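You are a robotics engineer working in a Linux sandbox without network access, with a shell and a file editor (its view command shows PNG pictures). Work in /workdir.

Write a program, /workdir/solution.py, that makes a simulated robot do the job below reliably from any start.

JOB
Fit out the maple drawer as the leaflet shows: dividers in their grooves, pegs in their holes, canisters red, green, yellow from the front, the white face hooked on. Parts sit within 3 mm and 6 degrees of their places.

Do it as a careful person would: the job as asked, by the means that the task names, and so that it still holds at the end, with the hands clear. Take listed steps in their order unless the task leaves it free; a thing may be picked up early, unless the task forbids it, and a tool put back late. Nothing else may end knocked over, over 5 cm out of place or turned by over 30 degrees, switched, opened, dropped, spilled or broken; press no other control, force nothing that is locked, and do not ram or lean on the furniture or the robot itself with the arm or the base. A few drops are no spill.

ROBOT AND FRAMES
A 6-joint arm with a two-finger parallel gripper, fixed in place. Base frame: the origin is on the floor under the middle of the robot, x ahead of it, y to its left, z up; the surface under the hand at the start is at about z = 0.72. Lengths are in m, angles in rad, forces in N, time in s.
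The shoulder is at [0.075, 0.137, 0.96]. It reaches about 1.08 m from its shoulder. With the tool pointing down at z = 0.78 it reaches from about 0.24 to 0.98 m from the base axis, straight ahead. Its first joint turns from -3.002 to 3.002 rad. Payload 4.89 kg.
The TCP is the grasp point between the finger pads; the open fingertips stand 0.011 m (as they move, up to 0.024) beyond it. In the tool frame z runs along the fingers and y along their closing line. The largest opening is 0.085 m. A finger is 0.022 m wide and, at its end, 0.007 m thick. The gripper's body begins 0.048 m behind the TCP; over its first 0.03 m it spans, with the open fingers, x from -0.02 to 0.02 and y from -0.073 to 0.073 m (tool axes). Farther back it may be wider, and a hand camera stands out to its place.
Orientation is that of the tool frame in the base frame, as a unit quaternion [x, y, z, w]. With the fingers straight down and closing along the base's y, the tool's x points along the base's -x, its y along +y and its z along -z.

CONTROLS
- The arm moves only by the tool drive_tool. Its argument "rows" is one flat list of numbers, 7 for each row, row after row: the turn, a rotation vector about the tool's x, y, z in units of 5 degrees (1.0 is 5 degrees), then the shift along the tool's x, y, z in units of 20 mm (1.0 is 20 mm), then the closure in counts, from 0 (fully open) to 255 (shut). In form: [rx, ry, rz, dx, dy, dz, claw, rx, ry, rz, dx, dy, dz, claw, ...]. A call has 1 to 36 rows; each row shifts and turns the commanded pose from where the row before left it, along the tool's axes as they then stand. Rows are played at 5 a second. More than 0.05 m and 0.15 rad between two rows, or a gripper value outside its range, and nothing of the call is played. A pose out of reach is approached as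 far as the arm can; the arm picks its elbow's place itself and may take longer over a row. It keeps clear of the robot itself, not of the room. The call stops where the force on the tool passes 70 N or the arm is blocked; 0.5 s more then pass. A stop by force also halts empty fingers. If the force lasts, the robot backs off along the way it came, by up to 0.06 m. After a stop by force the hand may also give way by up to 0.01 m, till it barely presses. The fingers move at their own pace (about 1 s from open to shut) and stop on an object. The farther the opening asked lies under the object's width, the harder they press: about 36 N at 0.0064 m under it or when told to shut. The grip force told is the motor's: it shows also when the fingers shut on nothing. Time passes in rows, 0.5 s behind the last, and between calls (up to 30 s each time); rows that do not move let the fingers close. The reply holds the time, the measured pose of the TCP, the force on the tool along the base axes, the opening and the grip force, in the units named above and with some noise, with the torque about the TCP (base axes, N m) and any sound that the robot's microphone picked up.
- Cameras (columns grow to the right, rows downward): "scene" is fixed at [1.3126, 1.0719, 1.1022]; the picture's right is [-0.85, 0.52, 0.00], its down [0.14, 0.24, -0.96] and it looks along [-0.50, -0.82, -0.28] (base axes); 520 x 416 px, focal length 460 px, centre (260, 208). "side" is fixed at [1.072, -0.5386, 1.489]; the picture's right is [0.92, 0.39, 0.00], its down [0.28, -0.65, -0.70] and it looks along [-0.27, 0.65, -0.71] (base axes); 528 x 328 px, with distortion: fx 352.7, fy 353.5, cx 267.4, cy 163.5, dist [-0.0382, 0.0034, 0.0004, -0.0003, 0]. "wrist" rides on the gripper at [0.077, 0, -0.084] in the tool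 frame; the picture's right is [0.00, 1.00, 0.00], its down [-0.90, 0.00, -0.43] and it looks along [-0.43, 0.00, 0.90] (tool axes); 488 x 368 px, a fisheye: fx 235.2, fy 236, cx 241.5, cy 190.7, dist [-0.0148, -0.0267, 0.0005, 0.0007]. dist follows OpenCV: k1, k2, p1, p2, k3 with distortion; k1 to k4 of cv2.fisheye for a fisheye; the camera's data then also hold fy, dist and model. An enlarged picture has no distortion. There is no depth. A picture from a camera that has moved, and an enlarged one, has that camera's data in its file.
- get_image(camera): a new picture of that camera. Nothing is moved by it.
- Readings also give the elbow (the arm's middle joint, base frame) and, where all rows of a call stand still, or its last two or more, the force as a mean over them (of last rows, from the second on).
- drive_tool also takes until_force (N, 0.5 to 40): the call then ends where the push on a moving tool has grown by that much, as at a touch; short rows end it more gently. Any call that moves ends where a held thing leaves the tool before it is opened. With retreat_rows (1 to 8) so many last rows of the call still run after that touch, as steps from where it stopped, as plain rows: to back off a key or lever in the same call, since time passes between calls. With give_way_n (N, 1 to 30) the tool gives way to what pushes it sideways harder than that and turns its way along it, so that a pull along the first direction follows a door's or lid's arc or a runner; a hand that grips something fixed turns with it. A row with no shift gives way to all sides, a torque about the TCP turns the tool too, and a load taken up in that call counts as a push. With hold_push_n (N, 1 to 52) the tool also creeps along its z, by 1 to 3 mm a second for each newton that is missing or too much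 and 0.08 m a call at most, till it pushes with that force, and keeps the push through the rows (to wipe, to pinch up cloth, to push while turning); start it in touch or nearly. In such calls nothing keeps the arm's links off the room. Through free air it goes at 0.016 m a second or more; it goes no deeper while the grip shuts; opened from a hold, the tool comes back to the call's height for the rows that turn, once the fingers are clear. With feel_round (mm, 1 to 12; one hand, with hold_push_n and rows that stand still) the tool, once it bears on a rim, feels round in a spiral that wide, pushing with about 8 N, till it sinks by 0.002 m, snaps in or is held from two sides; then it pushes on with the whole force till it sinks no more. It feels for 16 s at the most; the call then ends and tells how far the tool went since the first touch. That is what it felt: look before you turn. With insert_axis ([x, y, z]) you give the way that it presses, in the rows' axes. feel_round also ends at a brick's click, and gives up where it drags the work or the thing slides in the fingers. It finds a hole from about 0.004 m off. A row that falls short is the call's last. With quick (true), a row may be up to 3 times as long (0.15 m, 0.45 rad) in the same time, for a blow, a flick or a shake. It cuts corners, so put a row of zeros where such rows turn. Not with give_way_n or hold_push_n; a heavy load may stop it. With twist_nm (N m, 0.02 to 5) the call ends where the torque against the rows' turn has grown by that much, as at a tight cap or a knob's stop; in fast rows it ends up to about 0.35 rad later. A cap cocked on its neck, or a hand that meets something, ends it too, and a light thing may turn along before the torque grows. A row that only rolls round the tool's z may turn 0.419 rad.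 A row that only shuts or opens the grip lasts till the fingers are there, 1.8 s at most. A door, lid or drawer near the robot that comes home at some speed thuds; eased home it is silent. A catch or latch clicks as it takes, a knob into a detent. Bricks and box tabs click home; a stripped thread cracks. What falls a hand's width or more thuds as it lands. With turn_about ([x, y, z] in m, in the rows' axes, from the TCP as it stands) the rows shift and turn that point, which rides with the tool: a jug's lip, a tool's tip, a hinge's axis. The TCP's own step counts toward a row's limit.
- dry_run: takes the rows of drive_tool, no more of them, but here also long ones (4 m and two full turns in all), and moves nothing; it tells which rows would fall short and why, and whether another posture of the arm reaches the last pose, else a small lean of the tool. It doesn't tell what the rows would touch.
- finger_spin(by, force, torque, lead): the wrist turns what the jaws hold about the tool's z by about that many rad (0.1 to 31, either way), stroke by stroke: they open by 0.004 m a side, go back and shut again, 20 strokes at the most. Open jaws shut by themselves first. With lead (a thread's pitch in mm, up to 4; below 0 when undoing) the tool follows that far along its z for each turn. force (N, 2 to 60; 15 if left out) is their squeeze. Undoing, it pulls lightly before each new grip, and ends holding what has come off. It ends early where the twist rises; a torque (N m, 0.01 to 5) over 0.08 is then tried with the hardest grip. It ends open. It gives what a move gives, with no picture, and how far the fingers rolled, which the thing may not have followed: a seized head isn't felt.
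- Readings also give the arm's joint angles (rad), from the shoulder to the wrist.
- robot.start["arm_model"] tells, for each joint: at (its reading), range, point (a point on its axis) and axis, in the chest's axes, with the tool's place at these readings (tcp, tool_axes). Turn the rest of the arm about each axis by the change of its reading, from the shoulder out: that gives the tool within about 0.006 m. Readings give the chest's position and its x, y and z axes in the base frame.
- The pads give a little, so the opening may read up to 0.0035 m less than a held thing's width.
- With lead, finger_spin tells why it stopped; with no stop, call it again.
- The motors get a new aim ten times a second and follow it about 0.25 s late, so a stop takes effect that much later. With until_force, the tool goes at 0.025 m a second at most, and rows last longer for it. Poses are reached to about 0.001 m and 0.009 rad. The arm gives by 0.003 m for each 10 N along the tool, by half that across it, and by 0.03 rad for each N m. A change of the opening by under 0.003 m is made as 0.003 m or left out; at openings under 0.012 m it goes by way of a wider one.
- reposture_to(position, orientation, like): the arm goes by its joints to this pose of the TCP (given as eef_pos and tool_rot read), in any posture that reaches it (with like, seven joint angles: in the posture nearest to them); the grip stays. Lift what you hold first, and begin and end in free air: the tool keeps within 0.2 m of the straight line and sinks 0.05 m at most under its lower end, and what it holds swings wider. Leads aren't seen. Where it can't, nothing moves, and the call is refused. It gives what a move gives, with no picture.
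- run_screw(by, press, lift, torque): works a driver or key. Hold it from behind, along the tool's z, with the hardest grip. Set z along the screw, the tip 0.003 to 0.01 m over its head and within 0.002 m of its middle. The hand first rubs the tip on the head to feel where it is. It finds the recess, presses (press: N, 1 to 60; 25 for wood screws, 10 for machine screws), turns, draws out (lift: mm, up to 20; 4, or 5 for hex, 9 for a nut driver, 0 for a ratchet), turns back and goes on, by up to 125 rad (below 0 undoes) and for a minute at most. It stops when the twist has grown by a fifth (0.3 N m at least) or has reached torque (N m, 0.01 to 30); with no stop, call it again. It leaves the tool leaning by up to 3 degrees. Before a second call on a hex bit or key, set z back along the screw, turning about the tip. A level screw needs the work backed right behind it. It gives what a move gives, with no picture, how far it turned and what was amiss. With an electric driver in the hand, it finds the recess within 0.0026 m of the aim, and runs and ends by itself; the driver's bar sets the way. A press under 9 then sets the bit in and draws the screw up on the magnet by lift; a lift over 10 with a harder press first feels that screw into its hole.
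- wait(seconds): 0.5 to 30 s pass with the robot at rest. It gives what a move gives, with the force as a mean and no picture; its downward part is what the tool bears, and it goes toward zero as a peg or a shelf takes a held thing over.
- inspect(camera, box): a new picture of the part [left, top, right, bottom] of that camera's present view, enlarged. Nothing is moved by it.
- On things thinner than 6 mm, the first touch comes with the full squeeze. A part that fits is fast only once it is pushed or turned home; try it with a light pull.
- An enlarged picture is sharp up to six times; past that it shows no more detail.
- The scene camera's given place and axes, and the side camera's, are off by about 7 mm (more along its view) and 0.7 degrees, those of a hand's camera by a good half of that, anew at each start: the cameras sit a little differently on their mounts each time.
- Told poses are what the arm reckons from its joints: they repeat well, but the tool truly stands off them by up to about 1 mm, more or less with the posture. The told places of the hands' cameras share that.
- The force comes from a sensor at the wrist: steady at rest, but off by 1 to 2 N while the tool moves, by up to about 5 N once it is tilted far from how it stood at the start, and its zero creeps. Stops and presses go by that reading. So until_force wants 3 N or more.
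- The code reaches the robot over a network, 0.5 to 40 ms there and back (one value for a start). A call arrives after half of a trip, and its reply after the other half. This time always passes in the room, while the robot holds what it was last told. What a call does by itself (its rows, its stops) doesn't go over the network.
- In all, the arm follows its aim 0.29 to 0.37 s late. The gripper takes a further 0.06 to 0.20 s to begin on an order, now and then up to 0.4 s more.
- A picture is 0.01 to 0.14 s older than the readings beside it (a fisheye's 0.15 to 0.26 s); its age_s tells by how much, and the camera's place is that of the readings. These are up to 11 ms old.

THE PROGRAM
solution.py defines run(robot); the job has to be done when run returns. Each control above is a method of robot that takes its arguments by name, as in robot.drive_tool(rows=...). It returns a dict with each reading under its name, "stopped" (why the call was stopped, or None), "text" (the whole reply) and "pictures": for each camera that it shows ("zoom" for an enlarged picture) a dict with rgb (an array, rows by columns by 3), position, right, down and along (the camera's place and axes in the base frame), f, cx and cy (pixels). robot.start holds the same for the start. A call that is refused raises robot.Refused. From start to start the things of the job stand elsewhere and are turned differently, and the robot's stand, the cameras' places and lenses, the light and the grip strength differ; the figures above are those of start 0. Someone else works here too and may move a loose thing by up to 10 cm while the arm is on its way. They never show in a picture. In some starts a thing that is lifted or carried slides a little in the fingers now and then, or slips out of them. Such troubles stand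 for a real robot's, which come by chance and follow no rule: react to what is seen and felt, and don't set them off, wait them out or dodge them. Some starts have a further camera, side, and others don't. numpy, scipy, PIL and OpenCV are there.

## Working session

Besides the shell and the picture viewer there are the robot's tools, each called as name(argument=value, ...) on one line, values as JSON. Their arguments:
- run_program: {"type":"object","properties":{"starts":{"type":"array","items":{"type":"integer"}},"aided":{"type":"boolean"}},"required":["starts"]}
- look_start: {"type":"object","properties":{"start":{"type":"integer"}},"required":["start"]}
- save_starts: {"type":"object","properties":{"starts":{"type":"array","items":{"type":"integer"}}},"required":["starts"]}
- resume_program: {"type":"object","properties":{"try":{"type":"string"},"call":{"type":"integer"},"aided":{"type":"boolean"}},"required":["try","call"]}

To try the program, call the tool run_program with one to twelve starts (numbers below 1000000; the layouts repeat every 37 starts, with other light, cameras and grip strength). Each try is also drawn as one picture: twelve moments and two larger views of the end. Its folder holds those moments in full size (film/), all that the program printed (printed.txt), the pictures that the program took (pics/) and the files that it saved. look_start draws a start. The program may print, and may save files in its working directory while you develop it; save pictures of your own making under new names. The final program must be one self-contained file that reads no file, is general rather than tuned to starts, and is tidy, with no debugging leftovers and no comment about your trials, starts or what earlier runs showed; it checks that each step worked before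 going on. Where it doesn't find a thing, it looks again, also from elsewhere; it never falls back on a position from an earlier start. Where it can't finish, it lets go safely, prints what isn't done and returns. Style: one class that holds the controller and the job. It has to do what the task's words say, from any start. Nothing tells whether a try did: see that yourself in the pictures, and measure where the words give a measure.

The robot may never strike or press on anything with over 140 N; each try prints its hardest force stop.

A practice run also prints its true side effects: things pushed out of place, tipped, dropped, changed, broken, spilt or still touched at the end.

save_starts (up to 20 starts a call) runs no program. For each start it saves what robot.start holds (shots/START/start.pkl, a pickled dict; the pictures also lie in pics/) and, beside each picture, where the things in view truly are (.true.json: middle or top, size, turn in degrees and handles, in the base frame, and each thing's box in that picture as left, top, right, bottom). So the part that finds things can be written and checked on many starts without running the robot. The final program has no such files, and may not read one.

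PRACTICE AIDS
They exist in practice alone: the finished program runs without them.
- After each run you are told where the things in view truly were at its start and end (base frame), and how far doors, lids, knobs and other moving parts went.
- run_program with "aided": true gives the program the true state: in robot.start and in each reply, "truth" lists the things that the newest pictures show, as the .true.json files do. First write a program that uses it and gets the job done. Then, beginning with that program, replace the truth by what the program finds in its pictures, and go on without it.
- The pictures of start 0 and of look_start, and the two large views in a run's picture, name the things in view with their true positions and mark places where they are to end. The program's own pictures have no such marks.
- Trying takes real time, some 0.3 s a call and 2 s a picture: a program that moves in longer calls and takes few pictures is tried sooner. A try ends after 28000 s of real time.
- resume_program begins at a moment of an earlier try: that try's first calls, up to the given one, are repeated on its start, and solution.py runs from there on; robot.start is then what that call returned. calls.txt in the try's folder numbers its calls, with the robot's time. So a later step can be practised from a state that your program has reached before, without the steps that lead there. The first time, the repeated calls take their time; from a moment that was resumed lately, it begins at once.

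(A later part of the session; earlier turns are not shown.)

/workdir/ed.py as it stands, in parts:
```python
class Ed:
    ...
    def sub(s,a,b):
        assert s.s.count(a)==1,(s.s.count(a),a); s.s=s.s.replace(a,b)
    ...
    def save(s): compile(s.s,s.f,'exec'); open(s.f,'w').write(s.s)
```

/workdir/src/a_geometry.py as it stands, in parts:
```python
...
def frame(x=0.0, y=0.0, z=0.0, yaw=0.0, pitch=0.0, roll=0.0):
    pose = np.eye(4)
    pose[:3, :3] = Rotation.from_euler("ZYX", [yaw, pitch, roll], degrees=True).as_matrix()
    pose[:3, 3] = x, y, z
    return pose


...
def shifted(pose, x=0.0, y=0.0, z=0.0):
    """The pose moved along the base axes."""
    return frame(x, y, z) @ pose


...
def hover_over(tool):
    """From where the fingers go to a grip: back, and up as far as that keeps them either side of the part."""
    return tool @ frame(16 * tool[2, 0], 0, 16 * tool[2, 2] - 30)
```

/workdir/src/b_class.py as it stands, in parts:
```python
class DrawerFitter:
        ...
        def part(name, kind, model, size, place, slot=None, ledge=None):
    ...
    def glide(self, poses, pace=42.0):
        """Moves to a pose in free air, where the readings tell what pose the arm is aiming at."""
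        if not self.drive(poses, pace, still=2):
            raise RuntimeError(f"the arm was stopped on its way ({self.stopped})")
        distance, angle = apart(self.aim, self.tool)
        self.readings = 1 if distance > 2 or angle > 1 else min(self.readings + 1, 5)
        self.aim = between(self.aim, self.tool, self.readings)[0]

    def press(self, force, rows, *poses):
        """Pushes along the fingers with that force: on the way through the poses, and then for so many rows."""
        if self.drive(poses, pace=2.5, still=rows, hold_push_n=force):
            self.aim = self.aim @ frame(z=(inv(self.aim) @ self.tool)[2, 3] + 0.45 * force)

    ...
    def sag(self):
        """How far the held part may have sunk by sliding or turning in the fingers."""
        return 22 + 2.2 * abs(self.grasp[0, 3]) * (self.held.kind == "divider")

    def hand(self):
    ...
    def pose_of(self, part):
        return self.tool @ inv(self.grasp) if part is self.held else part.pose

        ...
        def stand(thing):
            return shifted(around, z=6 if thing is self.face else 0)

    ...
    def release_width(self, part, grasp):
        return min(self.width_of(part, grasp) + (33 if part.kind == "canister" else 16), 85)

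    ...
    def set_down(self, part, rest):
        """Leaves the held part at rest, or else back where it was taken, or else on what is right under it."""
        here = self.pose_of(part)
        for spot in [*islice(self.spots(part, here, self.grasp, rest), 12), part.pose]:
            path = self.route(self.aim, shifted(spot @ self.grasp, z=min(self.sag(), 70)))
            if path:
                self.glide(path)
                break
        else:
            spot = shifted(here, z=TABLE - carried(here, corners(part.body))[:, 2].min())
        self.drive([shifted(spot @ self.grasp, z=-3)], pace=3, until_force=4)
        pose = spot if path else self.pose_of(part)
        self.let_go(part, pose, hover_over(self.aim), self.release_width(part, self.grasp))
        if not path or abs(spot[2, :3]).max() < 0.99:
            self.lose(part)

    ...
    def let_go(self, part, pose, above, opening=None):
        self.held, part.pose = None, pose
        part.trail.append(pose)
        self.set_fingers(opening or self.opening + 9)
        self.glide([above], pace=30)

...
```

```bash
cd /workdir; sed -n 890,1290p src/b_class.py
```

```text
        """Whether there would be a way to take a part with these (part, pose) changes."""
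        before = [(other, other.pose) for other, _ in changes]
        for other, pose in changes:
            other.pose = pose
        choice = self.way_to_take(part)
        for other, pose in before:
            other.pose = pose
        return choice is not None

    def drags(self, part):
        """Poses of the shut fingers on top of a part, each with a shift that both are free to make; short ones first."""
        obstacles, hand, (low, high) = self.obstacles(but=part), hand_beads(0), self.known_table()
        solid = np.concatenate([moved_beads(part.pose, box_beads(box)) for box in (part.body, *part.model.boxes)])
        middle = carried(part.pose, middle_of(part.model))
        top = solid[np.hypot(*(solid[:, :2] - middle[:2]).T) < 12, 2].max()
        tools = [frame(*middle[:2], top, toward, lean) @ frame(z=25, yaw=self.bearing(part.pose) - toward + yaw) @ DOWN
                 for lean in (0, 15, 28) for toward in range(0, 360 if lean else 1, 45)
                 for yaw in (0, 30, -30, 60, -60, 90, -90, 135, -135)]
        tools = [tool for tool in tools if min(self.room(shifted(tool, z=z), hand, obstacles) for z in (0, 25)) > 2]
        sunk = min(gap(solid, obstacles), 0) - 1.5
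        ways = [frame(yaw=heading(self.drawer) + angle)[:2, 0] for angle in range(0, 360, 15)]
        for length in (15, 35, 70, 110, 150):
            steps = np.linspace(0, length, length // 7 + 2)
            ways = [way for way in ways if (low < middle[:2] + length * way).all()
                    and (middle[:2] + length * way < high - (60, 20)).all()
                    and all(gap(solid + (*step * way, 0, 0), obstacles) > sunk for step in steps)]
            for way in sorted(ways, key=lambda way: self.random.random())[:8]:
                tool = next((tool for tool in tools if all(self.room(shifted(tool, *step * way), hand, obstacles) > 2
                                                           for step in steps[::-2])), None)
                if tool is not None:
                    yield tool, length * way

    def drag(self, part, tool, shift):
        """Draws a part along under the shut fingers, following it down if it sinks."""
        self.aim_fingers(0)
        self.travel(shifted(tool, z=25))
        self.lose(part)
        free, count, lowest = self.force, int(np.linalg.norm(shift) / 20) + 1, max(tool[2, 3] - 24, TABLE + 24)
        for step in range(1, count + 1):
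            if not self.pressed(free):
                self.drive([shifted(self.aim, z=lowest - self.aim[2, 3])], pace=3, until_force=3)
                self.drive([shifted(self.aim, z=-2.5)], still=2)
            if not self.drive([shifted(self.aim, *shift / count)], pace=5, still=2, until_force=15):
                break
        part.trail.append(shifted(part.trail[-1], *shift * step / count))
        self.glide([shifted(self.aim, z=25)], pace=12)

    def make_room(self, part):
        """For a part that there is no way to take: moves it, a part that waits next to it, or the leaflet."""
        body = moved_beads(part.pose, box_beads(part.body))
        gaps = [(gap(body, [(other.body, other.pose)]), other) for other in self.parts
                if other is not part and not other.done and other.pose is not None]
        near = [other for distance, other in sorted(gaps, key=lambda item: item[0]) if distance < 60]
        if near and self.has_strayed(part) and self.would_help(part, *((other, None) for other in near)):
            for other in near:
                choice = self.choose(other, self.grips, None if other.model is part.model else frame())
                if choice:
                    return self.take(other, choice)
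        drags = list(self.drags(part)) if self.has_strayed(part) else []
        for tool, shift in drags:
            if self.would_help(part, (part, shifted(part.pose, *shift))):
                return self.drag(part, tool, shift)
        aside = self.leaflet_aside(part)
        if aside is not None:
            return self.move_leaflet(aside)
        if not drags:
            raise RuntimeError(f"there is no way to grip the {part.name}")
        return self.drag(part, *drags[self.random.integers(len(drags))])

    def leaflet_path(self, goal):
        """The leaflet's way to a place: back, along the table, and forward. None if something is in it."""
        back = min(self.leaflet[0, 3], goal[0, 3])
        path = [shifted(pose, x=back - pose[0, 3]) for pose in (self.leaflet, goal)] + [goal]
        stand, things = box_beads(((-96, -210, 0), (98, 210, 6))), self.things()
        needed = min(14.0, gap(moved_beads(self.leaflet, stand), things) - 2,
                     gap(moved_beads(self.leaflet_home, stand), things) - 2)
        steps = [step for one, other in zip([self.leaflet] + path, path) for step in between(one, other, 8)]
        return path if all(gap(moved_beads(step, stand), things) > needed for step in steps) else None

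    def leaflet_aside(self, part):
        """The nearest place for the leaflet that leaves the arm room to take the part, if there is one."""
        def helps(pose):
            self.leaflet = pose
            choice, self.leaflet = self.way_to_take(part), here
            return choice is not None

        here = self.leaflet
        for along in range(160, 401, 40) if helps(shifted(here, z=2000)) else ():
            goals = (shifted(self.leaflet_home, -back, -along) for back in range(0, 121, 10))
            goal = next((goal for goal in goals if self.leaflet_path(goal)), None)
            if (goal is not None and goal[1, 3] < here[1, 3] - 25 and helps(shifted(goal, y=40))
                    and self.leaflet_grip(self.leaflet_path(goal)) is not None):
                return goal
        return None

    def leaflet_grip(self, path):
        """A grip on the leaflet's top edge that the arm can follow along the path."""
        steps = [step for one, other in zip([self.leaflet] + path, path) for step in between(one, other, 6)]
        for lean, y, turn in product((0, 25, -25), (0, 60, 120, -60, 170), (90, -90)):
            grip = frame(-55, y, 263, pitch=-30.4) @ frame(z=-8, roll=lean) @ frame(yaw=turn) @ DOWN
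            arms = [(arm_beads(self.base, step @ grip @ frame(z=-back)), step) for step in steps for back in (0, 60)]
            if all(arm is not None and gap(arm, [(box, step @ pose) for box, pose in self.LEAFLET_BOXES]) > 25
                   for arm, step in arms):
                return grip
        return None

    def move_leaflet(self, goal):
        """Carries the leaflet to that place, just off the table."""
        for _ in range(5):
            self.search_leaflet()
            distance, angle = apart(self.leaflet, goal)
            if distance < 20 and angle < 6:
                return
            path = self.leaflet_path(goal)
            grip = path and self.leaflet_grip(path)
            if grip is None:
                break
            self.aim_fingers(50)
            self.travel(self.leaflet @ grip @ frame(z=-60))
            self.drive([self.leaflet @ grip @ frame(z=-42)])
            if self.drive([self.leaflet @ grip], pace=5, until_force=4):
                self.set_fingers(0)
                lifted = [shifted(pose, z=4) @ grip for pose in [self.leaflet] + path]
                self.drive(lifted + [goal @ grip], pace=14, still=1)
                self.leaflet = levelled(self.tool @ inv(grip))
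            self.set_fingers(50)
            self.drive([self.aim @ frame(z=-60)], pace=20)
        raise RuntimeError("the leaflet could not be moved")

    # ------------------------------------------------------- putting them in

    def stages(self, part):
        """Heights over its place at which a part has to pass something, highest first."""
        if part.kind == "divider":
            return (RIM - FLOOR,) if part.size[0] > 200 else (RIM - FLOOR, 45, 22.5)
        return {"peg": (11,), "canister": (RIM - FLOOR - 4, 42), "face": (19,)}[part.kind]

    def over_place(self, part, way, height, out=0.0):
        """A part's pose at a height over its place. way is a turn, and a lean about the front rim."""
        turn, lean = way
        hinge = frame(106, 0, RIM, pitch=-lean) @ frame(out - 106, 0, height - RIM)
        return self.drawer @ hinge @ part.place @ frame(yaw=turn)

    def release_height(self, part, grip):
        """How high over its place the face is let go, so that the fingers stay off the rim."""
        if part is not self.face:
            return 0.0
        tips = carried(part.place @ grip, [(x, 0, 24) for x in (-11, 11)])
        return max(RIM + 2 - tips[:, 2].min(), 0.0)

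    def placing(self, part, grip):
        """The way in which a part that is held so can be put in, if there is one."""
        turns = {"peg": (0, 90, -90), "canister": (0, 180)}.get(part.kind, (0,))
        ways = [(turn, lean) for lean in (range(0, 13, 2) if part is self.face else (0,)) for turn in turns]
        ways.sort(key=lambda way: (way[1], (self.over_place(part, way, 0) @ grip)[0, 0]))
        obstacles, hand = self.obstacles(but=part), hand_beads(part.size[1] + 8)
        needed = -2 if self.held else 0
        for way in ways:
            out = 11 * (part is self.face)
            places = ((self.release_height(part, grip), 0), (self.stages(part)[0] + 14, out),
                      (RIM - part.place[2, 3] + 16, out))
            if all(self.room(self.over_place(part, way, *place) @ grip, hand, obstacles) > needed for place in places):
                return way
        return None

    def round_the_back(self, goal):
        """Stops that keep a peg from passing over the compartments, which are too narrow for the fingers."""
        (x, y, _), end = carried(inv(self.drawer), self.aim[:3, 3]), inv(self.drawer) @ goal
        if self.held.kind != "peg" or y > 40 or abs(x) < 112 and y > -162:
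            return []
        places = [(-150, -200)] * bool(x > -130) + [(-150, end[1, 3])]
        return [self.drawer @ shifted(end, *(place - end[:2, 3])) for place in places]

    def level(self, part):
        """Presses the held part on the rim, which sets it level and tells how deep it is held."""
        self.travel(shifted(self.drawer @ part.ledge @ self.grasp, z=min(self.sag(), 70) + 5))
        self.track_drawer()
        stand, free = self.drawer @ part.ledge, self.force
        if not self.drive([stand @ self.grasp @ frame(z=-15)], pace=5, until_force=4):
            # It hangs down by its longer end, which is drawn back up by wiping along the rim.
            sunk = self.pose_of(part)[2, 3] - stand[2, 3]
            wipe = stand[:3, 0] * np.clip(self.grasp[0, 3] / 10, -1, 1) * min(sunk, 45)
            self.press(8, 5, shifted(self.aim, *wipe))
        self.press(13, 14)
        held, pads = self.pose_of(part), frame(*self.grasp[:3, 3])
        grasp = pads @ frame(pitch=-np.degrees(np.arcsin(held[2, 0]))) @ inv(pads) @ self.grasp
        height = (self.tool @ inv(grasp))[2, 3] - stand[2, 3] + 0.5
        bore = self.force[2] - free[2] > 6 and -12 < height < 30
        if bore:
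            self.grasp = shifted(grasp, z=height)
        slack = self.grasp[2, 3] - part.size[2]
        if bore and slack > 8:
            self.grip_deeper(part, slack)
            bore = False
        self.glide([shifted(self.aim, z=20)])
        return bore

    def grip_deeper(self, part, depth):
        """Takes a new hold of a part that stands on the rim, the fingers staying close round it."""
        self.aim, self.held = self.tool, None
        self.set_fingers(part.size[1] + 6)
        self.drive([shifted(self.aim, z=-depth)], pace=5)
        self.set_fingers(0)
        self.held, self.grasp = part, shifted(self.grasp, z=-depth)

    def sight(self, part):
        """Looks at the held part and at the drawer, to tell how they stand to each other."""
        length, width, top = part.size
        held = self.pose_of(part)
        if part.ledge is not None:
            end = max(-length / 2 - 10, -137)
            points = corners(((end, -18, top), (self.grasp[0, 3], 18, top))) + [(end, 0, 0)]
        else:
            points = corners(((-length / 2 - 14, -width / 2 - 14, -8), (length / 2, width / 2 + 14, top)))
        view = self.look(carried(held, points))
        before = view.tool @ inv(self.grasp)
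        if part.ledge is not None:
            spread, pads = (3, 0.5, 0.02, 0.01, 0.01, 0.02), before @ frame(*self.grasp[:3, 3])
            pose = fit([view], part.model, before, spread, reaches=(2, 1), pivot=pads).pose
            pose = slide([view], part.model, pose, 0, 9)
        else:
            spread, pads = (0.7, 0.3, 4, 0.03, 2, 0 if part.kind == "peg" else 0.05), view.tool
            pose = slide([view], part.model, before @ frame(z=-8), 2, 12)
        found = fit([view], part.model, pose, spread, reaches=(2, 1, 0.5, 0.5), pivot=pads)
        if found.quality > 0.3:
            self.grasp = inv(found.pose) @ view.tool
            if part.kind == "divider":
                self.skews.append(-self.grasp[1, 3])
        self.track_drawer()

    def pressed(self, free):
        """Whether the held part bears on something, against the readings in free air."""
        return self.force[2] - free[2] > 2.0

    def wiggle(self, pose, radius):
        """Circles outward round a pose, sinking a little, and comes back to the middle."""
        angles = np.arange(1, 8 * int(np.ceil(radius / 0.7)) + 1) * np.pi / 4
        shares = angles / angles[-1]
        sizes = np.minimum(radius, 0.6 + radius * shares)
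        path = [shifted(pose, *step) for step in zip(sizes * np.cos(angles), sizes * np.sin(angles), -2 * shares)]
        self.drive(path + [shifted(pose, z=-2)], still=3)

    def put_in(self, part):
        """Lowers the held part into its place and lets go. Tells whether it went as deep as it should."""
        out = 8.0 if part is self.face else 0.0
        hover = self.stages(part)[0] + {"divider": 6, "peg": 6, "canister": 9, "face": 12}[part.kind]
        clear = max(hover, RIM - part.place[2, 3] + 14)

        def tool_at(height, out=0.0):
            return self.over_place(part, way, height, out) @ self.grasp

        for attempt in range(5):
            if part.ledge is not None and not self.level(part):
                continue
            way = self.placing(part, self.grasp)
            if way is None:
                break
            # A divider's end shows best beyond the rim, against the table.
            above = self.over_place(part, way, clear, out) @ frame(-34 * (part.kind == "divider")) @ self.grasp
            free = self.force
            self.travel(above, self.round_the_back(above))
            if part.ledge is not None and self.pressed(free):
                self.glide([shifted(self.aim, z=20)])
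                continue
            self.sight(part)
            self.glide([tool_at(clear, out), tool_at(hover, out)])
            if clear > hover + 20:
                self.sight(part)
            if out:
                self.drive([tool_at(hover - 3)], pace=3, still=3)
            if self.pass_stages(part, tool_at, 1.4 + 0.5 * attempt):
                lowest = self.release_height(part, self.grasp)
                self.drive([tool_at(lowest - (0 if out else 3))], pace=5, still=2, until_force=14)
                short = self.tool[2, 3] - tool_at(lowest)[2, 3]
                if short < min(self.stages(part)[-1] / 2.5, 10):
                    self.let_go(part, self.over_place(part, (way[0], 0), 0), tool_at(max(hover, 45)))
                    return abs(short) < 2
            self.glide([tool_at(hover), tool_at(clear + 10, out)], pace=12)
        self.rest = frame()
        raise RuntimeError(f"the {part.name} did not go in")

    def pass_stages(self, part, tool_at, radius):
        """Goes a little past each narrow place, and feels for the way where the part bears on an edge."""
        free = self.force
        # A long divider that bears on one end tips in the fingers with too little force to be felt.
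        unfelt = part in self.dividers[:3]
        for height in self.stages(part):
            self.drive([tool_at(height + 2.5), tool_at(height - 3)], pace=7, still=0 if unfelt else 3)
            if unfelt or self.pressed(free):
                self.wiggle(tool_at(height - 3), radius)
                if self.pressed(free):
                    return False
        return True

    def let_go(self, part, pose, above, opening=None):
        self.held, part.pose = None, pose
        part.trail.append(pose)
        self.set_fingers(opening or self.opening + 9)
        self.glide([above], pace=30)

    def feel_height(self, part):
        """Presses on a part with the shut fingers. Tells how far it stands above its place."""
        top = (-22 if part in self.dividers[3:] else 0, 0, part.size[2])
        tips = grip_at(top[0], top[2] - 3)
        way = self.placing(part, tips)
        if way is None:
            raise RuntimeError(f"the {part.name} can't be felt")
        touch = rigid(carried(self.drawer @ part.place, top), (self.over_place(part, way, 0) @ tips)[:3, :3])
        self.aim_fingers(0)
        self.travel(touch @ frame(z=-48))
        self.press(8, 14)
        height = carried(self.tool, (0, 0, 24))[2] - touch[2, 3]
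        self.glide([touch @ frame(z=-48)])
        return height

    def settle_face(self):
        """Eases the face to and fro till its hooks are down in their notches. Tells whether they are."""
        for reach in (2.5, 3.5, 4.5, None):
            height, above = self.feel_height(self.face), self.aim
            if height < 2.5 or reach is None:
                return abs(height) < 2.5
            self.set_fingers(self.face.size[1] + 14)
            self.glide([above @ frame(z=36 - max(height - 6, 0))], pace=8)
            self.set_fingers(0)
            rest = shifted(self.aim, z=-4)
            self.drive([rest @ frame(x) for x in (0, reach, -reach, 0)] + [shifted(rest, z=-3)], pace=1, still=2)
            self.set_fingers(self.face.size[1] + 14)
            self.glide([above])

    # ------------------------------------------------------------- the job

    def shows_in_place(self, part):
        """Whether a picture from here shows the part where it was put."""
        view = self.look_round(part.pose, part.size[0] / 2 + 12, part.size[1] / 2 + 12, part.size[2])
        spread = (1.5, 1.5, 0.3, 0.05, 0.05, 0 if part.kind == "peg" else 1.5)
        found = fit([view], part.model, part.pose, spread, reaches=(3, 1.5, 0.7, 0.5), blockers=self.blockers(part))
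        distance, angle = apart(found.pose, part.pose)
        return found.quality > 0.4 and distance < 3 and angle < 5

    def is_seated(self, part, went_deep):
        """Checks a part that was just put in: by sight, and by touch where that leaves a doubt."""
        if part is self.face:
            return self.settle_face()
        if self.shows_in_place(part) and (went_deep or part.kind == "canister"):
            return True
        return part.kind != "canister" and abs(self.feel_height(part)) < 2

    def work_on(self, part):
        """Takes the next step that a part needs, which may be with another that is in its way."""
        held, lost = self.held, [other for other in self.parts if other.pose is None and other.trail]
        if self.leaflet_home is None:
            self.survey()
        elif held and self.rest is not None:
            self.set_down(held, self.rest)
        elif held:
            held.done = self.is_seated(held, self.put_in(held))
            if not held.done:
                self.lose(held)
        elif lost or part.pose is None:
            self.locate(lost[0] if lost else part)
        elif choice := self.way_to_take(part):
            self.take(part, choice)
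        else:
            self.make_room(part)

    def fit_part(self, part):
        self.setbacks = 0
        for _ in range(60):
            try:
                self.work_on(part)
            except (RuntimeError, ValueError, self.robot.Refused) as trouble:
                print(f"{part.name}: {trouble}")
                self.setbacks += 1
                if self.held and self.rest is None and self.setbacks % 3 == 0:
                    self.rest = frame()
            if part.done or self.setbacks > 6:
                break
        return part.done

    def tidy_up(self):
        if self.held:
            self.set_down(self.held, frame() if self.rest is None else self.rest)
        if self.leaflet_home is not None and apart(self.leaflet, self.leaflet_home)[0] > 20:
            self.move_leaflet(self.leaflet_home)

    def run(self):
        for part in self.parts:
            if not part.done and not self.fit_part(part):
                break
        for step in (self.tidy_up, partial(self.rise, 100)):
            try:
                step()
            except RuntimeError as trouble:
                print(trouble)
        missing = [part.name for part in self.parts if not part.done]
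        print("Not done: " + ", ".join(missing) if missing else "The drawer is fitted out.")


def run(robot):
    DrawerFitter(robot).run()
```

```bash
cd /workdir; sed -n 305,440p src/a_geometry.py; cat src/z_dev.py; cat build.py; cat ed.py; cat planR.py; cat dl.sh; cat mkD.sh; cat planD.py
```

```text
def scan(view, model, around, reach, turns, count=3):
    """The likeliest poses of an upright thing within reach of a pose, best first.

    The picture is redrawn from above at each height of the model; the model is
    then laid over it at every place and turn, first coarsely and then finely.
    """
    step, stride, bins = 1.25, 3, 8
    spacing = max(3.0, np.linalg.norm(np.diff(model.marks, axis=1), axis=2).sum() / 150)
    points, normals = [], []
    for start, end in model.marks:
        length = np.linalg.norm(end - start)
        number = max(round(length / spacing), 3 if length > 6 else 1)
        points += [start + (end - start) * (k + 0.5) / number for k in range(number)]
        normals += [np.arctan2(*(end - start)[1::-1]) + np.pi / 2] * number
    groups = [np.array(points), model.patches, model.moat]
    radius = max(np.hypot(*group[:, :2].T).max() for group in groups if len(group))
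    span, rim = int(reach / step), int(radius / step) + 2 * stride + 2
    axis = np.arange(-span - rim, span + rim + 1) * step
    to_camera, centre = inv(view.camera), around[:3, 3]
    tone = coloured(model.colour, view.image).astype(np.float32)
    layers = {}
    for height in np.unique(np.concatenate(groups)[:, 2]):
        grid = np.stack(np.broadcast_arrays(axis[None], axis[:, None], height), -1) + centre
        places = pixels(view, carried(to_camera, grid))
        seen = ((places > 2) & (places < np.array(view.image.shape[1::-1]) - 3)).all(-1)
        layers[height, "tone"] = [sample(tone, places) * seen] * 2
        if height in groups[0][:, 2]:
            flat = cv2.GaussianBlur(np.log(sample(view.image, places) + 12.0), (0, 0), 0.7)
            across, along = (cv2.Sobel(flat, cv2.CV_32F, *order) / 8 for order in ((1, 0), (0, 1)))
            total = (across ** 2 + along ** 2).sum(-1) + 1e-9
            for k in range(bins):
                energy = ((across * np.cos(k * np.pi / bins) + along * np.sin(k * np.pi / bins)) ** 2).sum(-1)
                edge = (np.tanh(np.sqrt(energy) / 0.08) * (energy / total) ** 4 * seen).astype(np.float32)
                layers[height, k] = [edge, cv2.dilate(edge, np.ones((stride, stride), np.uint8))]

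    def scores(yaw, column, row, half, pace):
        turned, means = frame(yaw=yaw), []
        kinds = np.round((np.array(normals) + np.radians(yaw)) * bins / np.pi).astype(int) % bins
        for group, keys in zip(groups, (kinds, ["tone"] * len(groups[1]), ["tone"] * len(groups[2]))):
            total = 0.0
            for (x, y, _), height, key in zip(np.round(carried(turned, group) / step).astype(int), group[:, 2], keys):
                x, y = x + column + span + rim, y + row + span + rim
                total = total + layers[height, key][pace > 1][y - half:y + half + 1:pace, x - half:x + half + 1:pace]
            means.append(total / max(len(group), 1))
        return means[0] * (0.15 + 0.85 * means[1]) * (1 - 0.4 * means[2])

    pitch = min(np.degrees(stride * step / radius), 8.0)
    yaws = heading(around) + np.linspace(-turns, turns, 2 * int(np.ceil(turns / pitch)) + 1)
    coarse = np.array([scores(yaw, 0, 0, span, stride) for yaw in yaws])
    found = []
    for _ in range(count):
        k, row, column = np.unravel_index(coarse.argmax(), coarse.shape)
        others = abs((yaws - yaws[k] + 180) % 360 - 180) < 30
        coarse[others, max(row - 3, 0):row + 4, max(column - 3, 0):column + 4] = 0
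        row, column = row * stride - span, column * stride - span
        near = yaws[k] + np.linspace(-pitch, pitch, 7 if turns else 1) * bool(turns)
        fine = np.array([scores(yaw, column, row, stride + 1, 1) for yaw in near])
        k, down, right = np.unravel_index(fine.argmax(), fine.shape)
        offset = (np.array([column + right, row + down]) - stride - 1) * step
        found.append((float(fine.max()), frame(*(centre[:2] + offset), centre[2], near[k])))
    return sorted(found, key=lambda item: -item[0])


def match(view, model, pose, reach, blockers):
    """Looks for a model's edges in a picture, within reach of where the pose puts them."""
    placed = inv(view.camera) @ pose
    outline = np.zeros((0, 2, 3))
    if len(model.cloud):
        flat = pixels(view, carried(placed, model.cloud)).astype(np.float32)
        hull = model.cloud[cv2.convexHull(flat, clockwise=True, returnPoints=False)[:, 0]]
        outline = np.stack([hull, np.roll(hull, -1, 0)], 1)
    edges = np.concatenate([outline, model.borders, model.creases])
    sided = np.arange(len(edges)) < len(outline) + len(model.borders)
    lengths = np.linalg.norm(np.diff(pixels(view, carried(placed, edges)), axis=1)[:, 0], axis=1)
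    counts = np.clip(np.round(lengths / 5), 1, 120).astype(int)
    owner = np.repeat(np.arange(len(edges)), counts)
    shares = np.concatenate([(np.arange(count) + 0.5) / count for count in counts])
    run = edges[owner, 1] - edges[owner, 0]
    points = edges[owner, 0] + shares[:, None] * run
    seen = carried(placed, points)
    places = pixels(view, seen)
    tangents = pixels(view, carried(placed, points + 1e-3 * run)) - places
    tangents /= np.linalg.norm(tangents, axis=1, keepdims=True) + 1e-12
    keep = (places > 4).all(1) & (places < np.array(view.image.shape[1::-1]) - 5).all(1) & (seen[:, 2] > 20)
    for boxes, where in [(model.boxes, pose), (hand_boxes(view.opening), view.tool), *blockers]:
        local = inv(where)
        keep[keep] = ~hidden(carried(local, view.camera[:3, 3]), carried(local @ pose, points[keep]), boxes)
    if not keep.any():
        return None
    owner, points, seen, places, tangents = (item[keep] for item in (owner, points, seen, places, tangents))
    normals = np.stack([-tangents[:, 1], tangents[:, 0]], 1)
    scale = view.focal / seen[:, 2]
    width = np.maximum(reach * scale, 1.75)
    steps = np.arange(-int(2 * width.max()) - 5, int(2 * width.max()) + 6) * 0.5
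    profile = sum(sample(view.image, (places + side * tangents)[:, None] + steps[:, None] * normals[:, None])
                  for side in (-1.2, 0, 1.2)) / 3
    slope = np.linalg.norm(profile[:, 5:-3] - profile[:, 3:-5], axis=2) / (profile[:, 4:-4].mean(2) / 200 + 0.4)
    like = likeness(model.colour, profile)
    fitting = np.where(sided[owner, None], 0.1 + 0.9 * ramp(like[:, :-8] - like[:, 8:], 0.0, 0.03), 1.0)
    steps = steps[4:-4]
    peaks = (slope[:, 1:-1] >= slope[:, :-2]) & (slope[:, 1:-1] >= slope[:, 2:]) & (abs(steps[1:-1]) <= width[:, None])
    strength = (slope * fitting)[:, 1:-1] * peaks
    best = (np.sqrt(strength) * np.exp(-0.3 * (steps[1:-1] / width[:, None]) ** 2)).argmax(1)
    each = np.arange(len(best))
    before, top, after = (slope[each, best + k] for k in range(3))
    offsets = steps[best + 1] + 0.25 * np.clip((before - after) / np.minimum(before - 2 * top + after, -1e-6), -1, 1)
    pull = scale[:, None] * np.c_[normals, -(normals * seen[:, :2]).sum(1) / seen[:, 2]]
    return SimpleNamespace(
        points=points, seen=seen, places=places, pull=pull, offsets=offsets, width=width, scale=scale,
        trust=ramp(strength[each, best], 3.0, 15.0), sided=sided[owner],
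        share=np.minimum(lengths[owner] / 5, 1.0) / np.sqrt(np.maximum(np.bincount(owner)[owner], 4) / 4))


def fit(views, model, pose, spread, reaches=(4, 2, 1, 0.5, 0.5), blockers=(), pivot=None, lens_spread=None):
    """Refines a pose till the model's edges lie on those of the pictures.

    spread tells how far it may be off (mm and degrees), in the pivot's frame.
    With lens_spread, the error of the camera's mount is found with it.
    """
    pivot = pose if pivot is None else pivot
    spread = np.r_[spread, (0,) * 6 if lens_spread is None else lens_spread] * np.tile([1, 1, 1] + [np.pi / 180] * 3, 2)
    stiffness = 1 / np.maximum(spread, 1e-7) ** 2
    change, start, quality, found = np.zeros(12), inv(pivot) @ pose, 0.0, []
    for reach in reaches:
        pose, rows, found = pivot @ twist(change[:6]) @ start, [], []
        for view in views:
            view = SimpleNamespace(**{**vars(view), "camera": view.camera @ twist(change[6:])})
            hits = match(view, model, pose, reach, blockers)
            if hits is not None:
                pull = hits.pull @ (inv(view.camera) @ pivot)[:3, :3]
                lever = carried(inv(pivot) @ pose, hits.points) - change[:3]
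                rows.append(np.c_[pull, np.cross(lever, pull), -hits.pull, -np.cross(hits.seen, hits.pull)])
                found.append(hits)
        if not found:
            return SimpleNamespace(pose=pose, lens=np.eye(4), quality=0.0, hits=[])


# ======== development hooks ========
import pickle, time, traceback
LOG = []; STATES = {}; RESUME = None
def _show(P):
    e = Rotation.from_matrix(P[:3, :3]).as_euler('ZYX', degrees=True); return '(%.2f %.2f %.2f|%.2f %.2f %.2f)' % (*P[:3, 3], *e)
def _slim(v):
    return {k: x for k, x in vars(v).items() if k != 'image'}
_fit = fit
def fit(views, model, pose, spread, *a, **k):
    k = {**dict(zip(('reaches', 'blockers', 'pivot'), a)), **k}
    r = _fit(views, model, pose, spread, **k)
    if QUIET: return r
    LOG.append(dict(kind='fit', views=[_slim(v) for v in views], model=vars(model), pose=pose, spread=spread, k=k, out=r.pose, quality=r.quality))
    if VERBOSE: print('    fit', model.colour, [v.n for v in views], 'q%.2f' % r.quality, _show(r.pose), 'd', _show(inv(pose) @ r.pose))
    return r
_scan = scan
def scan(view, model, around, reach, turns, count=3):
    r = _scan(view, model, around, reach, turns, count)
    LOG.append(dict(kind='scan', views=[_slim(view)], model=vars(model), pose=around, reach=reach, turns=turns, out=r[0][1], all=r))
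    if VERBOSE: print('    scan', model.colour, view.n, [round(s, 2) for s, _ in r], _show(r[0][1]))
    return r
VERBOSE = True; QUIET = False
_hunt, _rwu = hunt, right_way_up
def hunt(views, model, *a):
    global QUIET; QUIET = True; t = time.process_time(); r = _hunt(views, model, *a); QUIET = False
    LOG.append(dict(kind='hunt', views=[_slim(v) for v in views], model=vars(model), args=a, out=r[0][1], all=r, k={'blockers': as_blockers(a[2] + a[3])}))
    print('  hunt', [v.n for v in views], [round(s, 2) for s, _ in r[:4]], _show(r[0][1]), '%.0fs' % (time.process_time() - t)); return r
def right_way_up(views, model, pose, blockers):
    global QUIET; QUIET = True; r = _rwu(views, model, pose, blockers); QUIET = False
    LOG.append(dict(kind='flip', views=[_slim(v) for v in views], model=vars(model), pose=pose, out=r.pose, quality=r.quality, k={'blockers': blockers}))
    print('  flip q%.2f' % r.quality, _show(r.pose)); return r
class Spy:
    def __init__(s, robot): s.robot, s.start, s.Refused, s.n, s.t, s.truth = robot, robot.start, robot.Refused, 0, robot.start['time'], robot.start.get('truth')
    def __getattr__(s, name):
        def call(**k):
            r = getattr(s.robot, name)(**k); s.n += 1; s.t = r.get('time', s.t)
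            if r.get('truth'): s.truth = r['truth']
            if name == 'inspect': s.pic = r['pictures']['zoom']
            elif 'eef_pos' in r:
                print('  #%d t%.1f %s%s' % (s.n, s.t, name if name != 'drive_tool' else '%dr' % (len(k['rows']) // 7), ''.join(' %s=%s' % i for i in k.items() if i[0] != 'rows')), np.round(np.array(r['eef_pos']) * 1000, 1), 'F', r.get('mean force', r['contact_force']), 'T', r['torque'], 'w%.1f' % (1000 * r['gripper_width']), (r['stopped'] or '')[:70], *[l for l in r['text'].split('\n') if 'sound' in l or 'heard' in l or 'felt' in l])
            return r
        return call
def _wrap(name):
    f = getattr(DrawerFitter, name)
    def g(self, *a, **k):
        if name in ('fit_part', 'find_strayed', 'make_room'):
            STATES[self.robot.n] = pickle.dumps({k: v for k, v in vars(self).items() if k not in ('robot', 'play')}); print('STATE', self.robot.n)
        print('>', name, *[x.name for x in a if hasattr(x, 'name')], 't%.0f' % self.robot.t); r = f(self, *a, **k)
        if name in ('sight', 'level'): print('  grasp', _show(self.grasp @ DOWN), 'drawer', _show(self.drawer), r, 'held', _show(self.pose_of(self.held)))
        if name == 'sight' and self.robot.truth:
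            t = min(self.robot.truth, key=lambda t: np.linalg.norm(1000 * np.array(t['centre']) - self.tool[:3, 3])); print('  TRUTH', t['name'], t['centre'], t['yaw'], t['tilt'], t['foot_top_z'])
        if name == 'survey': print('  drawer', _show(self.drawer), 'lens', _show(self.lens), 'leaflet', _show(self.leaflet), 'mount', _show(self.mount))
        if name in ('shows_in_place', 'check_place'): print('  =', r, 'q%.2f' % LOG[-1]['quality'], _show(inv(LOG[-1]['pose']) @ LOG[-1]['out']))
        if name == 'search_leaflet': print('  leaflet', _show(self.leaflet), [(t['centre'], t['yaw']) for t in self.robot.truth or [] if t['name'] == 'leaflet'])
        if name == 'take': print('  took' if self.held else '  not taken', 'cost %.0f open %.0f slant %.0f' % (a[1].cost, a[1].opening, slant(a[1].pose @ a[1].grip)), 'grip', _show(a[1].grip @ DOWN), 'rest', a[1].rest is not None and _show(a[1].rest))
        if name == 'drag': print('  dragged', _show(a[1]), np.round(a[2]))
        if name == 'set_down': print('  left', _show(a[0].trail[-1]))
        if name in ('study', 'set_down') and self.robot.truth:
            P = a[0].pose if a[0].pose is not None else a[1] if name == 'study' else a[0].trail[-1]; c = carried(P, np.mean(a[0].body, 0))
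            ts = [t for t in self.robot.truth if a[0].name.split()[-1] in t['name'] or a[0].kind in t['name']]; ts = [t for t in ts if 'block' not in t['name'] and 'rack' not in t['name'] and 'rest' not in t['name']]
            if ts:
                t = min(ts, key=lambda t: np.linalg.norm(1000 * np.array(t['centre']) - c))
                print('  CHECK', a[0].name, r, 'rel', np.round(carried(inv(self.drawer), c)), 'tilt %.0f' % np.degrees(np.arccos(np.clip(P[2, 2], -1, 1))), '|', t['name'], 'err', np.round(c - 1000 * np.array(t['centre']), 1), 'tilt', t['tilt'])
        return r
    setattr(DrawerFitter, name, g)
for _n in ('survey', 'locate', 'take', 'put_in', 'sight', 'wiggle', 'level', 'fit_part', 'is_seated', 'let_go', 'make_room', 'drag', 'move_leaflet', 'find_strayed', 'study', 'set_down', 'settle_face', 'grip_deeper', 'search_drawer', 'search_leaflet', 'shows_in_place', 'check_place'):
    if hasattr(DrawerFitter, _n): _wrap(_n)
_look = DrawerFitter.look
PICS = {}
def _look2(self, *a, **k):
    v = _look(self, *a, **k); v.n = self.robot.n; PICS[v.n] = cv2.imencode('.png', self.robot.pic['rgb'])[1]; return v
DrawerFitter.look = _look2
def run(robot):
    import sys; out = sys.stdout; sys.stdout = open('dev.txt', 'w', buffering=1)
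    spy = Spy(robot); t = time.time()
    if RESUME:
        job = DrawerFitter.__new__(DrawerFitter); vars(job).update(pickle.loads(__import__('zlib').decompress(__import__('base64').b64decode(RESUME[1])))); job.robot = spy; spy.n = RESUME[0]; DrawerFitter.survey = lambda s: None
    else:
        job = DrawerFitter(spy); job.fisheye = {**job.fisheye, 'rgb': np.zeros_like(job.fisheye['rgb'][:, :, :1])}
    try:
        PLAN(job)
    except Exception:
        traceback.print_exc(file=__import__('sys').stdout); print('TRUTH', spy.truth)
    pickle.dump((LOG, PICS), open('log.pkl', 'wb')); pickle.dump(STATES, open('states.pkl', 'wb'))
    sys.stdout.close(); sys.stdout = out; print(*[l[:110] for l in open('dev.txt') if l[0] not in ' >S' and not l.startswith('TRUTH')][-6:], sep='')
    print('END t%.0f real %.0f done' % (spy.t, time.time() - t), ''.join('x' if p.done else '-' for p in job.parts))
import sys,pickle,zlib,base64
"""build.py [dev|planX.py] [RUN CALL]"""
src=open('/workdir/src/a_geometry.py').read()+open('/workdir/src/b_class.py').read()
if len(sys.argv)>1:
    src+=open('/workdir/src/z_dev.py').read()+('\ndef PLAN(job): job.run()\n' if sys.argv[1]=='dev' else '\n'+open(sys.argv[1]).read())
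if len(sys.argv)>2:
    st=pickle.load(open(f'/workdir/runs/{sys.argv[2]}/states.pkl','rb'))[int(sys.argv[3])]
    src+='\nRESUME = (%s, %r)\n'%(sys.argv[3],base64.b64encode(zlib.compress(st)))
open('/workdir/solution.py','w').write(src); compile(src,'solution.py','exec')
class Ed:
    def __init__(s,f): s.f=f; s.s=open(f).read()
    def sub(s,a,b):
        assert s.s.count(a)==1,(s.s.count(a),a); s.s=s.s.replace(a,b)
    def all(s,a,b):
        assert a in s.s,a; s.s=s.s.replace(a,b)
    def span(s,a,b,new):
        i=s.s.index(a); k=s.s.index(b,i); s.s=s.s[:i]+new+s.s[k:]
    def save(s): compile(s.s,s.f,'exec'); open(s.f,'w').write(s.s)
def PLAN(job):
    todo = [p for p in job.parts if not p.done]
    for p in todo[:2 if todo[0] is job.dividers[0] else 1]:
        if not p.done and not job.fit_part(p): break
#!/bin/bash
# dl.sh RUN [pattern] : drop summary; only parts with trouble
python3 - "$@" <<'P'
import sys,re
txt=open(f'runs/{sys.argv[1]}/dev.txt').read(); print('==',sys.argv[1])
for blk in re.split(r'(?m)^(?=> fit_part)',txt)[1:]:
    if len(sys.argv)>2 and not re.search(sys.argv[2],blk.split('\n')[0]): continue
    L=[]
    for l in blk.split('\n'):
        if re.match(r'> fit_part|  hunt|  CHECK|  took|  not taken|  dragged|  left|  = None|[A-Za-z]',l) and not re.match('TRUTH|Traceback|STATE|solution.py',l):
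            l=re.sub(r'(\.\d)\d',r'\1',l) if not l.startswith('  hunt') else re.sub(r'\[(\d+),.*?\] \[([-\d.]+).*',r'\1:\2',l)
            l=re.sub(r'\.0\b','',l); l=re.sub(r' +',' ',l); l=re.sub(r'\| [a-z ]+ err','| err',l); l=re.sub(r'CHECK .*? (True|False|None)',r'\1',l)
            if l.startswith(' hunt') and L and L[-1].startswith(' hunt'): L[-1]+=l[5:]
            elif not L or L[-1]!=l: L.append(l)
    if len(L)>2: print('\n'.join(l[:130] for l in L[:int(sys.argv[3]) if len(sys.argv)>3 else 16]), '...' if len(L)>16 else '')
P
#!/bin/bash
# mkD.sh "{'divider':.6}" [RUN CALL]
sed "s/KINDS_PLACEHOLDER/$1/" planD.py > /tmp/planD.py; python3 build.py /tmp/planD.py $2 $3
KINDS = KINDS_PLACEHOLDER
def PLAN(job):
    play = job.play; todo = {}
    def dropping(rows, **o):
        p = job.held
        if p and p.name in todo and not o and job.rest is None:
            moving = [i for i, r in enumerate(rows) if any(abs(v) > 1e-3 for v in r[:6])]
            if todo[p.name] < len(moving):
                i = moving[todo.pop(p.name)]; job.aim_fingers(job.opening + 14); job.held = None
                play(rows[:i] + [[*r[:6], job.claw] for r in rows[i:i + 4]] + [[0] * 6 + [job.claw]] * 2)
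                job.aim, job.readings = job.tool, 0; p.trail.append(job.tool @ inv(job.grasp)); p.pose = None
                raise RuntimeError('DROPPED')
            todo[p.name] -= len(moving)
        return play(rows, **o)
    job.play = dropping
    job.survey()
    rnd = np.random.default_rng(int(job.drawer[0, 3] * 1000) % 100000)
    if not RESUME:
        for p in job.parts:
            if rnd.random() < KINDS.get(p.kind, 0): todo[p.name] = int(rnd.integers(1, 12))
    print(' todo', todo)
    for p in job.parts:
        if not p.done and not job.fit_part(p):
            print('FAILED', p.name)
            if job.held: break
        if not todo and not job.held and not RESUME: break
    job.tidy_up()
```

```bash
cd /workdir; cp -r src src_v9; cat > /tmp/e.py <<'E'
import sys; sys.path.insert(0,'/workdir')
from ed import Ed
e=Ed('src/b_class.py')
e.sub('''        return 22 + 2.2 * abs(self.grasp[0, 3]) * (self.held.kind == "divider")
''','''        if self.held in self.dividers[3:]:
            return 90.0
        return min(22 + 2.2 * abs(self.grasp[0, 3]) * (self.held.kind == "divider"), 70.0)
''')
e.sub("shifted(spot @ self.grasp, z=min(self.sag(), 70)))","shifted(spot @ self.grasp, z=self.sag()))")
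e.sub("z=min(self.sag(), 70) + 5))","z=self.sag() + 5))")
e.sub('''        pose = spot if path else self.pose_of(part)
        self.let_go(part, pose, hover_over(self.aim), self.release_width(part, self.grasp))
        if not path or abs(spot[2, :3]).max() < 0.99:
''','''        as_meant = path and self.pose_of(part)[2, 3] < spot[2, 3] + 15
        pose = spot if path else self.pose_of(part)
        self.let_go(part, pose, hover_over(self.aim), self.release_width(part, self.grasp))
        if not as_meant or abs(spot[2, :3]).max() < 0.99:
''')
e.sub('''            # It hangs down by its longer end, which is drawn back up by wiping along the rim.
            sunk = self.pose_of(part)[2, 3] - stand[2, 3]
            wipe = stand[:3, 0] * np.clip(self.grasp[0, 3] / 10, -1, 1) * min(sunk, 45)
            self.press(8, 5, shifted(self.aim, *wipe))
''','''            sunk = self.pose_of(part)[2, 3] - stand[2, 3]
            if sunk > 55:
                self.rest = frame()
                self.glide([shifted(self.aim, z=15)])
                raise RuntimeError(f"the {part.name} has swung down in the fingers")
            # It hangs down by its longer end, which is drawn back up by wiping along the rim.
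            self.press(8, 5, shifted(self.aim, *stand[:3, 0] * np.clip(self.grasp[0, 3] / 10, -1, 1) * sunk))
''')
e.save()
E
python3 /tmp/e.py; export OMP_NUM_THREADS=1 OPENBLAS_NUM_THREADS=1; cat mock.py | head -80; awk 'length>120{print FILENAME": "FNR": "length}' src/a_geometry.py src/b_class.py
```

```text
"""kinematic mock of the robot: runs the real planning code with known poses"""
from devlib import *
import lay, copy, warnings, phys, traceback
warnings.simplefilter('ignore')
exec(open('/workdir/src/b_class.py').read())
DR=pickle.load(open('/workdir/drawers.pkl','rb'))
class R: pass
class Drop(Exception): pass
class Mock(DrawerFitter):
    near=False
    def say(self,*a): self.notes.append(' '.join(map(str,a)))
    def true_obstacles(self,but):
        found=[(p.body,self.truth[p.name]) for p in self.parts if p is not but and p is not self.held and p.kind!='peg']
        found+=[(((-7,-7,0),(7,7,66)),self.truth[p.name]) for p in self.pegs if p is not but and p is not self.held]
        return found+self.fixtures()+self.leaflet_obstacles()+[(self.TABLE_BOX,frame(z=TABLE))]
    def play(self,rows,**o):
        for row in rows:
            to=self.tool@rigid(20*np.array(row[3:6]),Rotation.from_rotvec(5*np.array(row[:3]),degrees=True).as_matrix())
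            want=85.3-.335*row[6]
            if self.held and self.watch is not None and not o and apart(self.tool,to)[0]>.01: self.watch.append((self.tool,to,self.grasp))
            if self.checking and apart(self.tool,to)[0]>.01:
                hand=np.r_[hand_beads(self.opening),self.load()] if self.held else hand_beads(self.opening)
                for t in between(self.tool,to,3):
                    g=self.room(t,hand,self.true_obstacles(self.target if self.near else None))
                    if g<self.worst[0]-.01 and not o and not (self.held and self.step=='take'): self.worst=(g,self.step)
            self.tool=to
            if not self.held: self.opening=max(min(want,85),0)
        self.tool=self.aim
        return True
    def set_fingers(self,opening):
        self.aim_fingers(opening); self.opening=opening
        if opening==0 and self.choice is not None: self.opening=self.width_of(self.target,self.choice.grasp)
    def take(self,part,choice):
        self.choice,self.target,self.step,self.near=choice,part,'take',False
        self.say(('take' if choice.rest is None else 'hold')+('' if part is self.main else '*'),'c%.0f s%.0f o%.0f'%(choice.cost,slant(choice.pose@choice.grip),choice.opening)); super().take(part,choice); self.choice=None
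    def fit_part(self,part): self.main=part; return super().fit_part(part)
    def make_room(self,part):
        n=len(self.notes)
        try: return super().make_room(part)
        except RuntimeError: self.setbacks+=9; raise
    def check_place(self,part):
        if self.is_hidden(part): self.say("hidden",part.name)
        self.near=True; return 0
    def set_down(self,part,rest):
        self.step='set'; super().set_down(part,rest); self.truth[part.name]=P=phys.settle(part,part.trail[-1],self.true_obstacles(part)) if part.pose is None else part.pose
        self.say('set',np.round(carried(inv(self.drawer)@P,(0,0,part.size[2]/2))),'up%.1f'%P[2,2])
    def locate(self,part):
        self.step='look'; self.near=False; P=self.truth[part.name]; part.pose=P; part.slot=None
        if part.kind=='peg': part.pose=P@frame(yaw=np.degrees(np.arctan2(P[2,1],P[2,0])))
        part.done=self.is_in_place(part); self.aim_fingers(85)
        if self.checking: self.views_round(carried(P,middle_of(part.model)),170+.4*max(part.size),lambda:0)
    def move_leaflet(self,goal):
        if self.leaflet_grip(self.leaflet_path(goal)) is None: raise RuntimeError('leaflet')
        self.say('leaflet',np.round((goal-self.leaflet)[:2,3])); self.leaflet=goal; self.aim=self.tool=self.within_reach(self.leaflet@frame(220,0,520,pitch=20)@DOWN)
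    def level(self,part):
        self.travel(shifted(self.drawer@part.ledge@self.grasp,z=min(self.sag(),70)+5)); self.aim=self.tool=shifted(self.drawer@part.ledge@self.grasp,z=14); return True
    def sight(self,part): pass
    def pressed(self,free): return False
    def pass_stages(self,*a): self.watch=None; return True
    def put_in(self,part):
        self.step='put'; r=super().put_in(part); self.truth[part.name]=part.pose; return True
    def is_seated(self,*a): return True
    def drag(self,part,tool,shift):
        self.step='drag'; self.aim_fingers(0); self.travel(shifted(tool,z=25)); self.lose(part); self.aim=self.tool=shifted(tool,*shift,25)
        P=self.truth[part.name]
        for k in range(3): P=phys.settle(part,shifted(P,*shift/3,.5),self.true_obstacles(part))
        self.truth[part.name]=P; part.trail.append(P); self.say('drag',np.round(shift))
def setup(i):
    r=R(); r.start=pickle.load(open(f'/workdir/shots/{i}/start.pkl','rb')); j=Mock(r); L=lay.layout(i); j.robot=None; j.fisheye=None
    j.drawer=DR[i]
    if 'leaflet' in L: c,y,_=L['leaflet'][0]; j.leaflet=frame(c[0],c[1],TABLE,y-90)
    else:
        best=[]
        for cam in ('side','scene'):
            if cam in r.start['pictures']:
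                v=mkview(r.start['pictures'][cam]); v.tool=frame(z=5000); best.append(scan(v,j.leaflet_model,j.drawer@frame(-325,0),120,12,count=1)[0])
        j.leaflet=max(best,key=lambda b:b[0])[1]
    j.leaflet_home=j.leaflet; j.ground=[carried(j.leaflet,(-60,0,0)),*carried(j.drawer,corners(j.DRAWER_BOXES[1]))]
    for p in j.canisters: c,y,_=L[p.name][0]; j.note(p,frame(c[0],c[1],TABLE,y-90))
    c,y,_=L['white drawer face'][0]; j.note(j.face,frame(c[0],c[1],TABLE+6,y+180))
src/a_geometry.py: 205: 123
src/a_geometry.py: 706: 122
src/b_class.py: 12: 124
src/b_class.py: 575: 127
src/b_class.py: 903: 121
```

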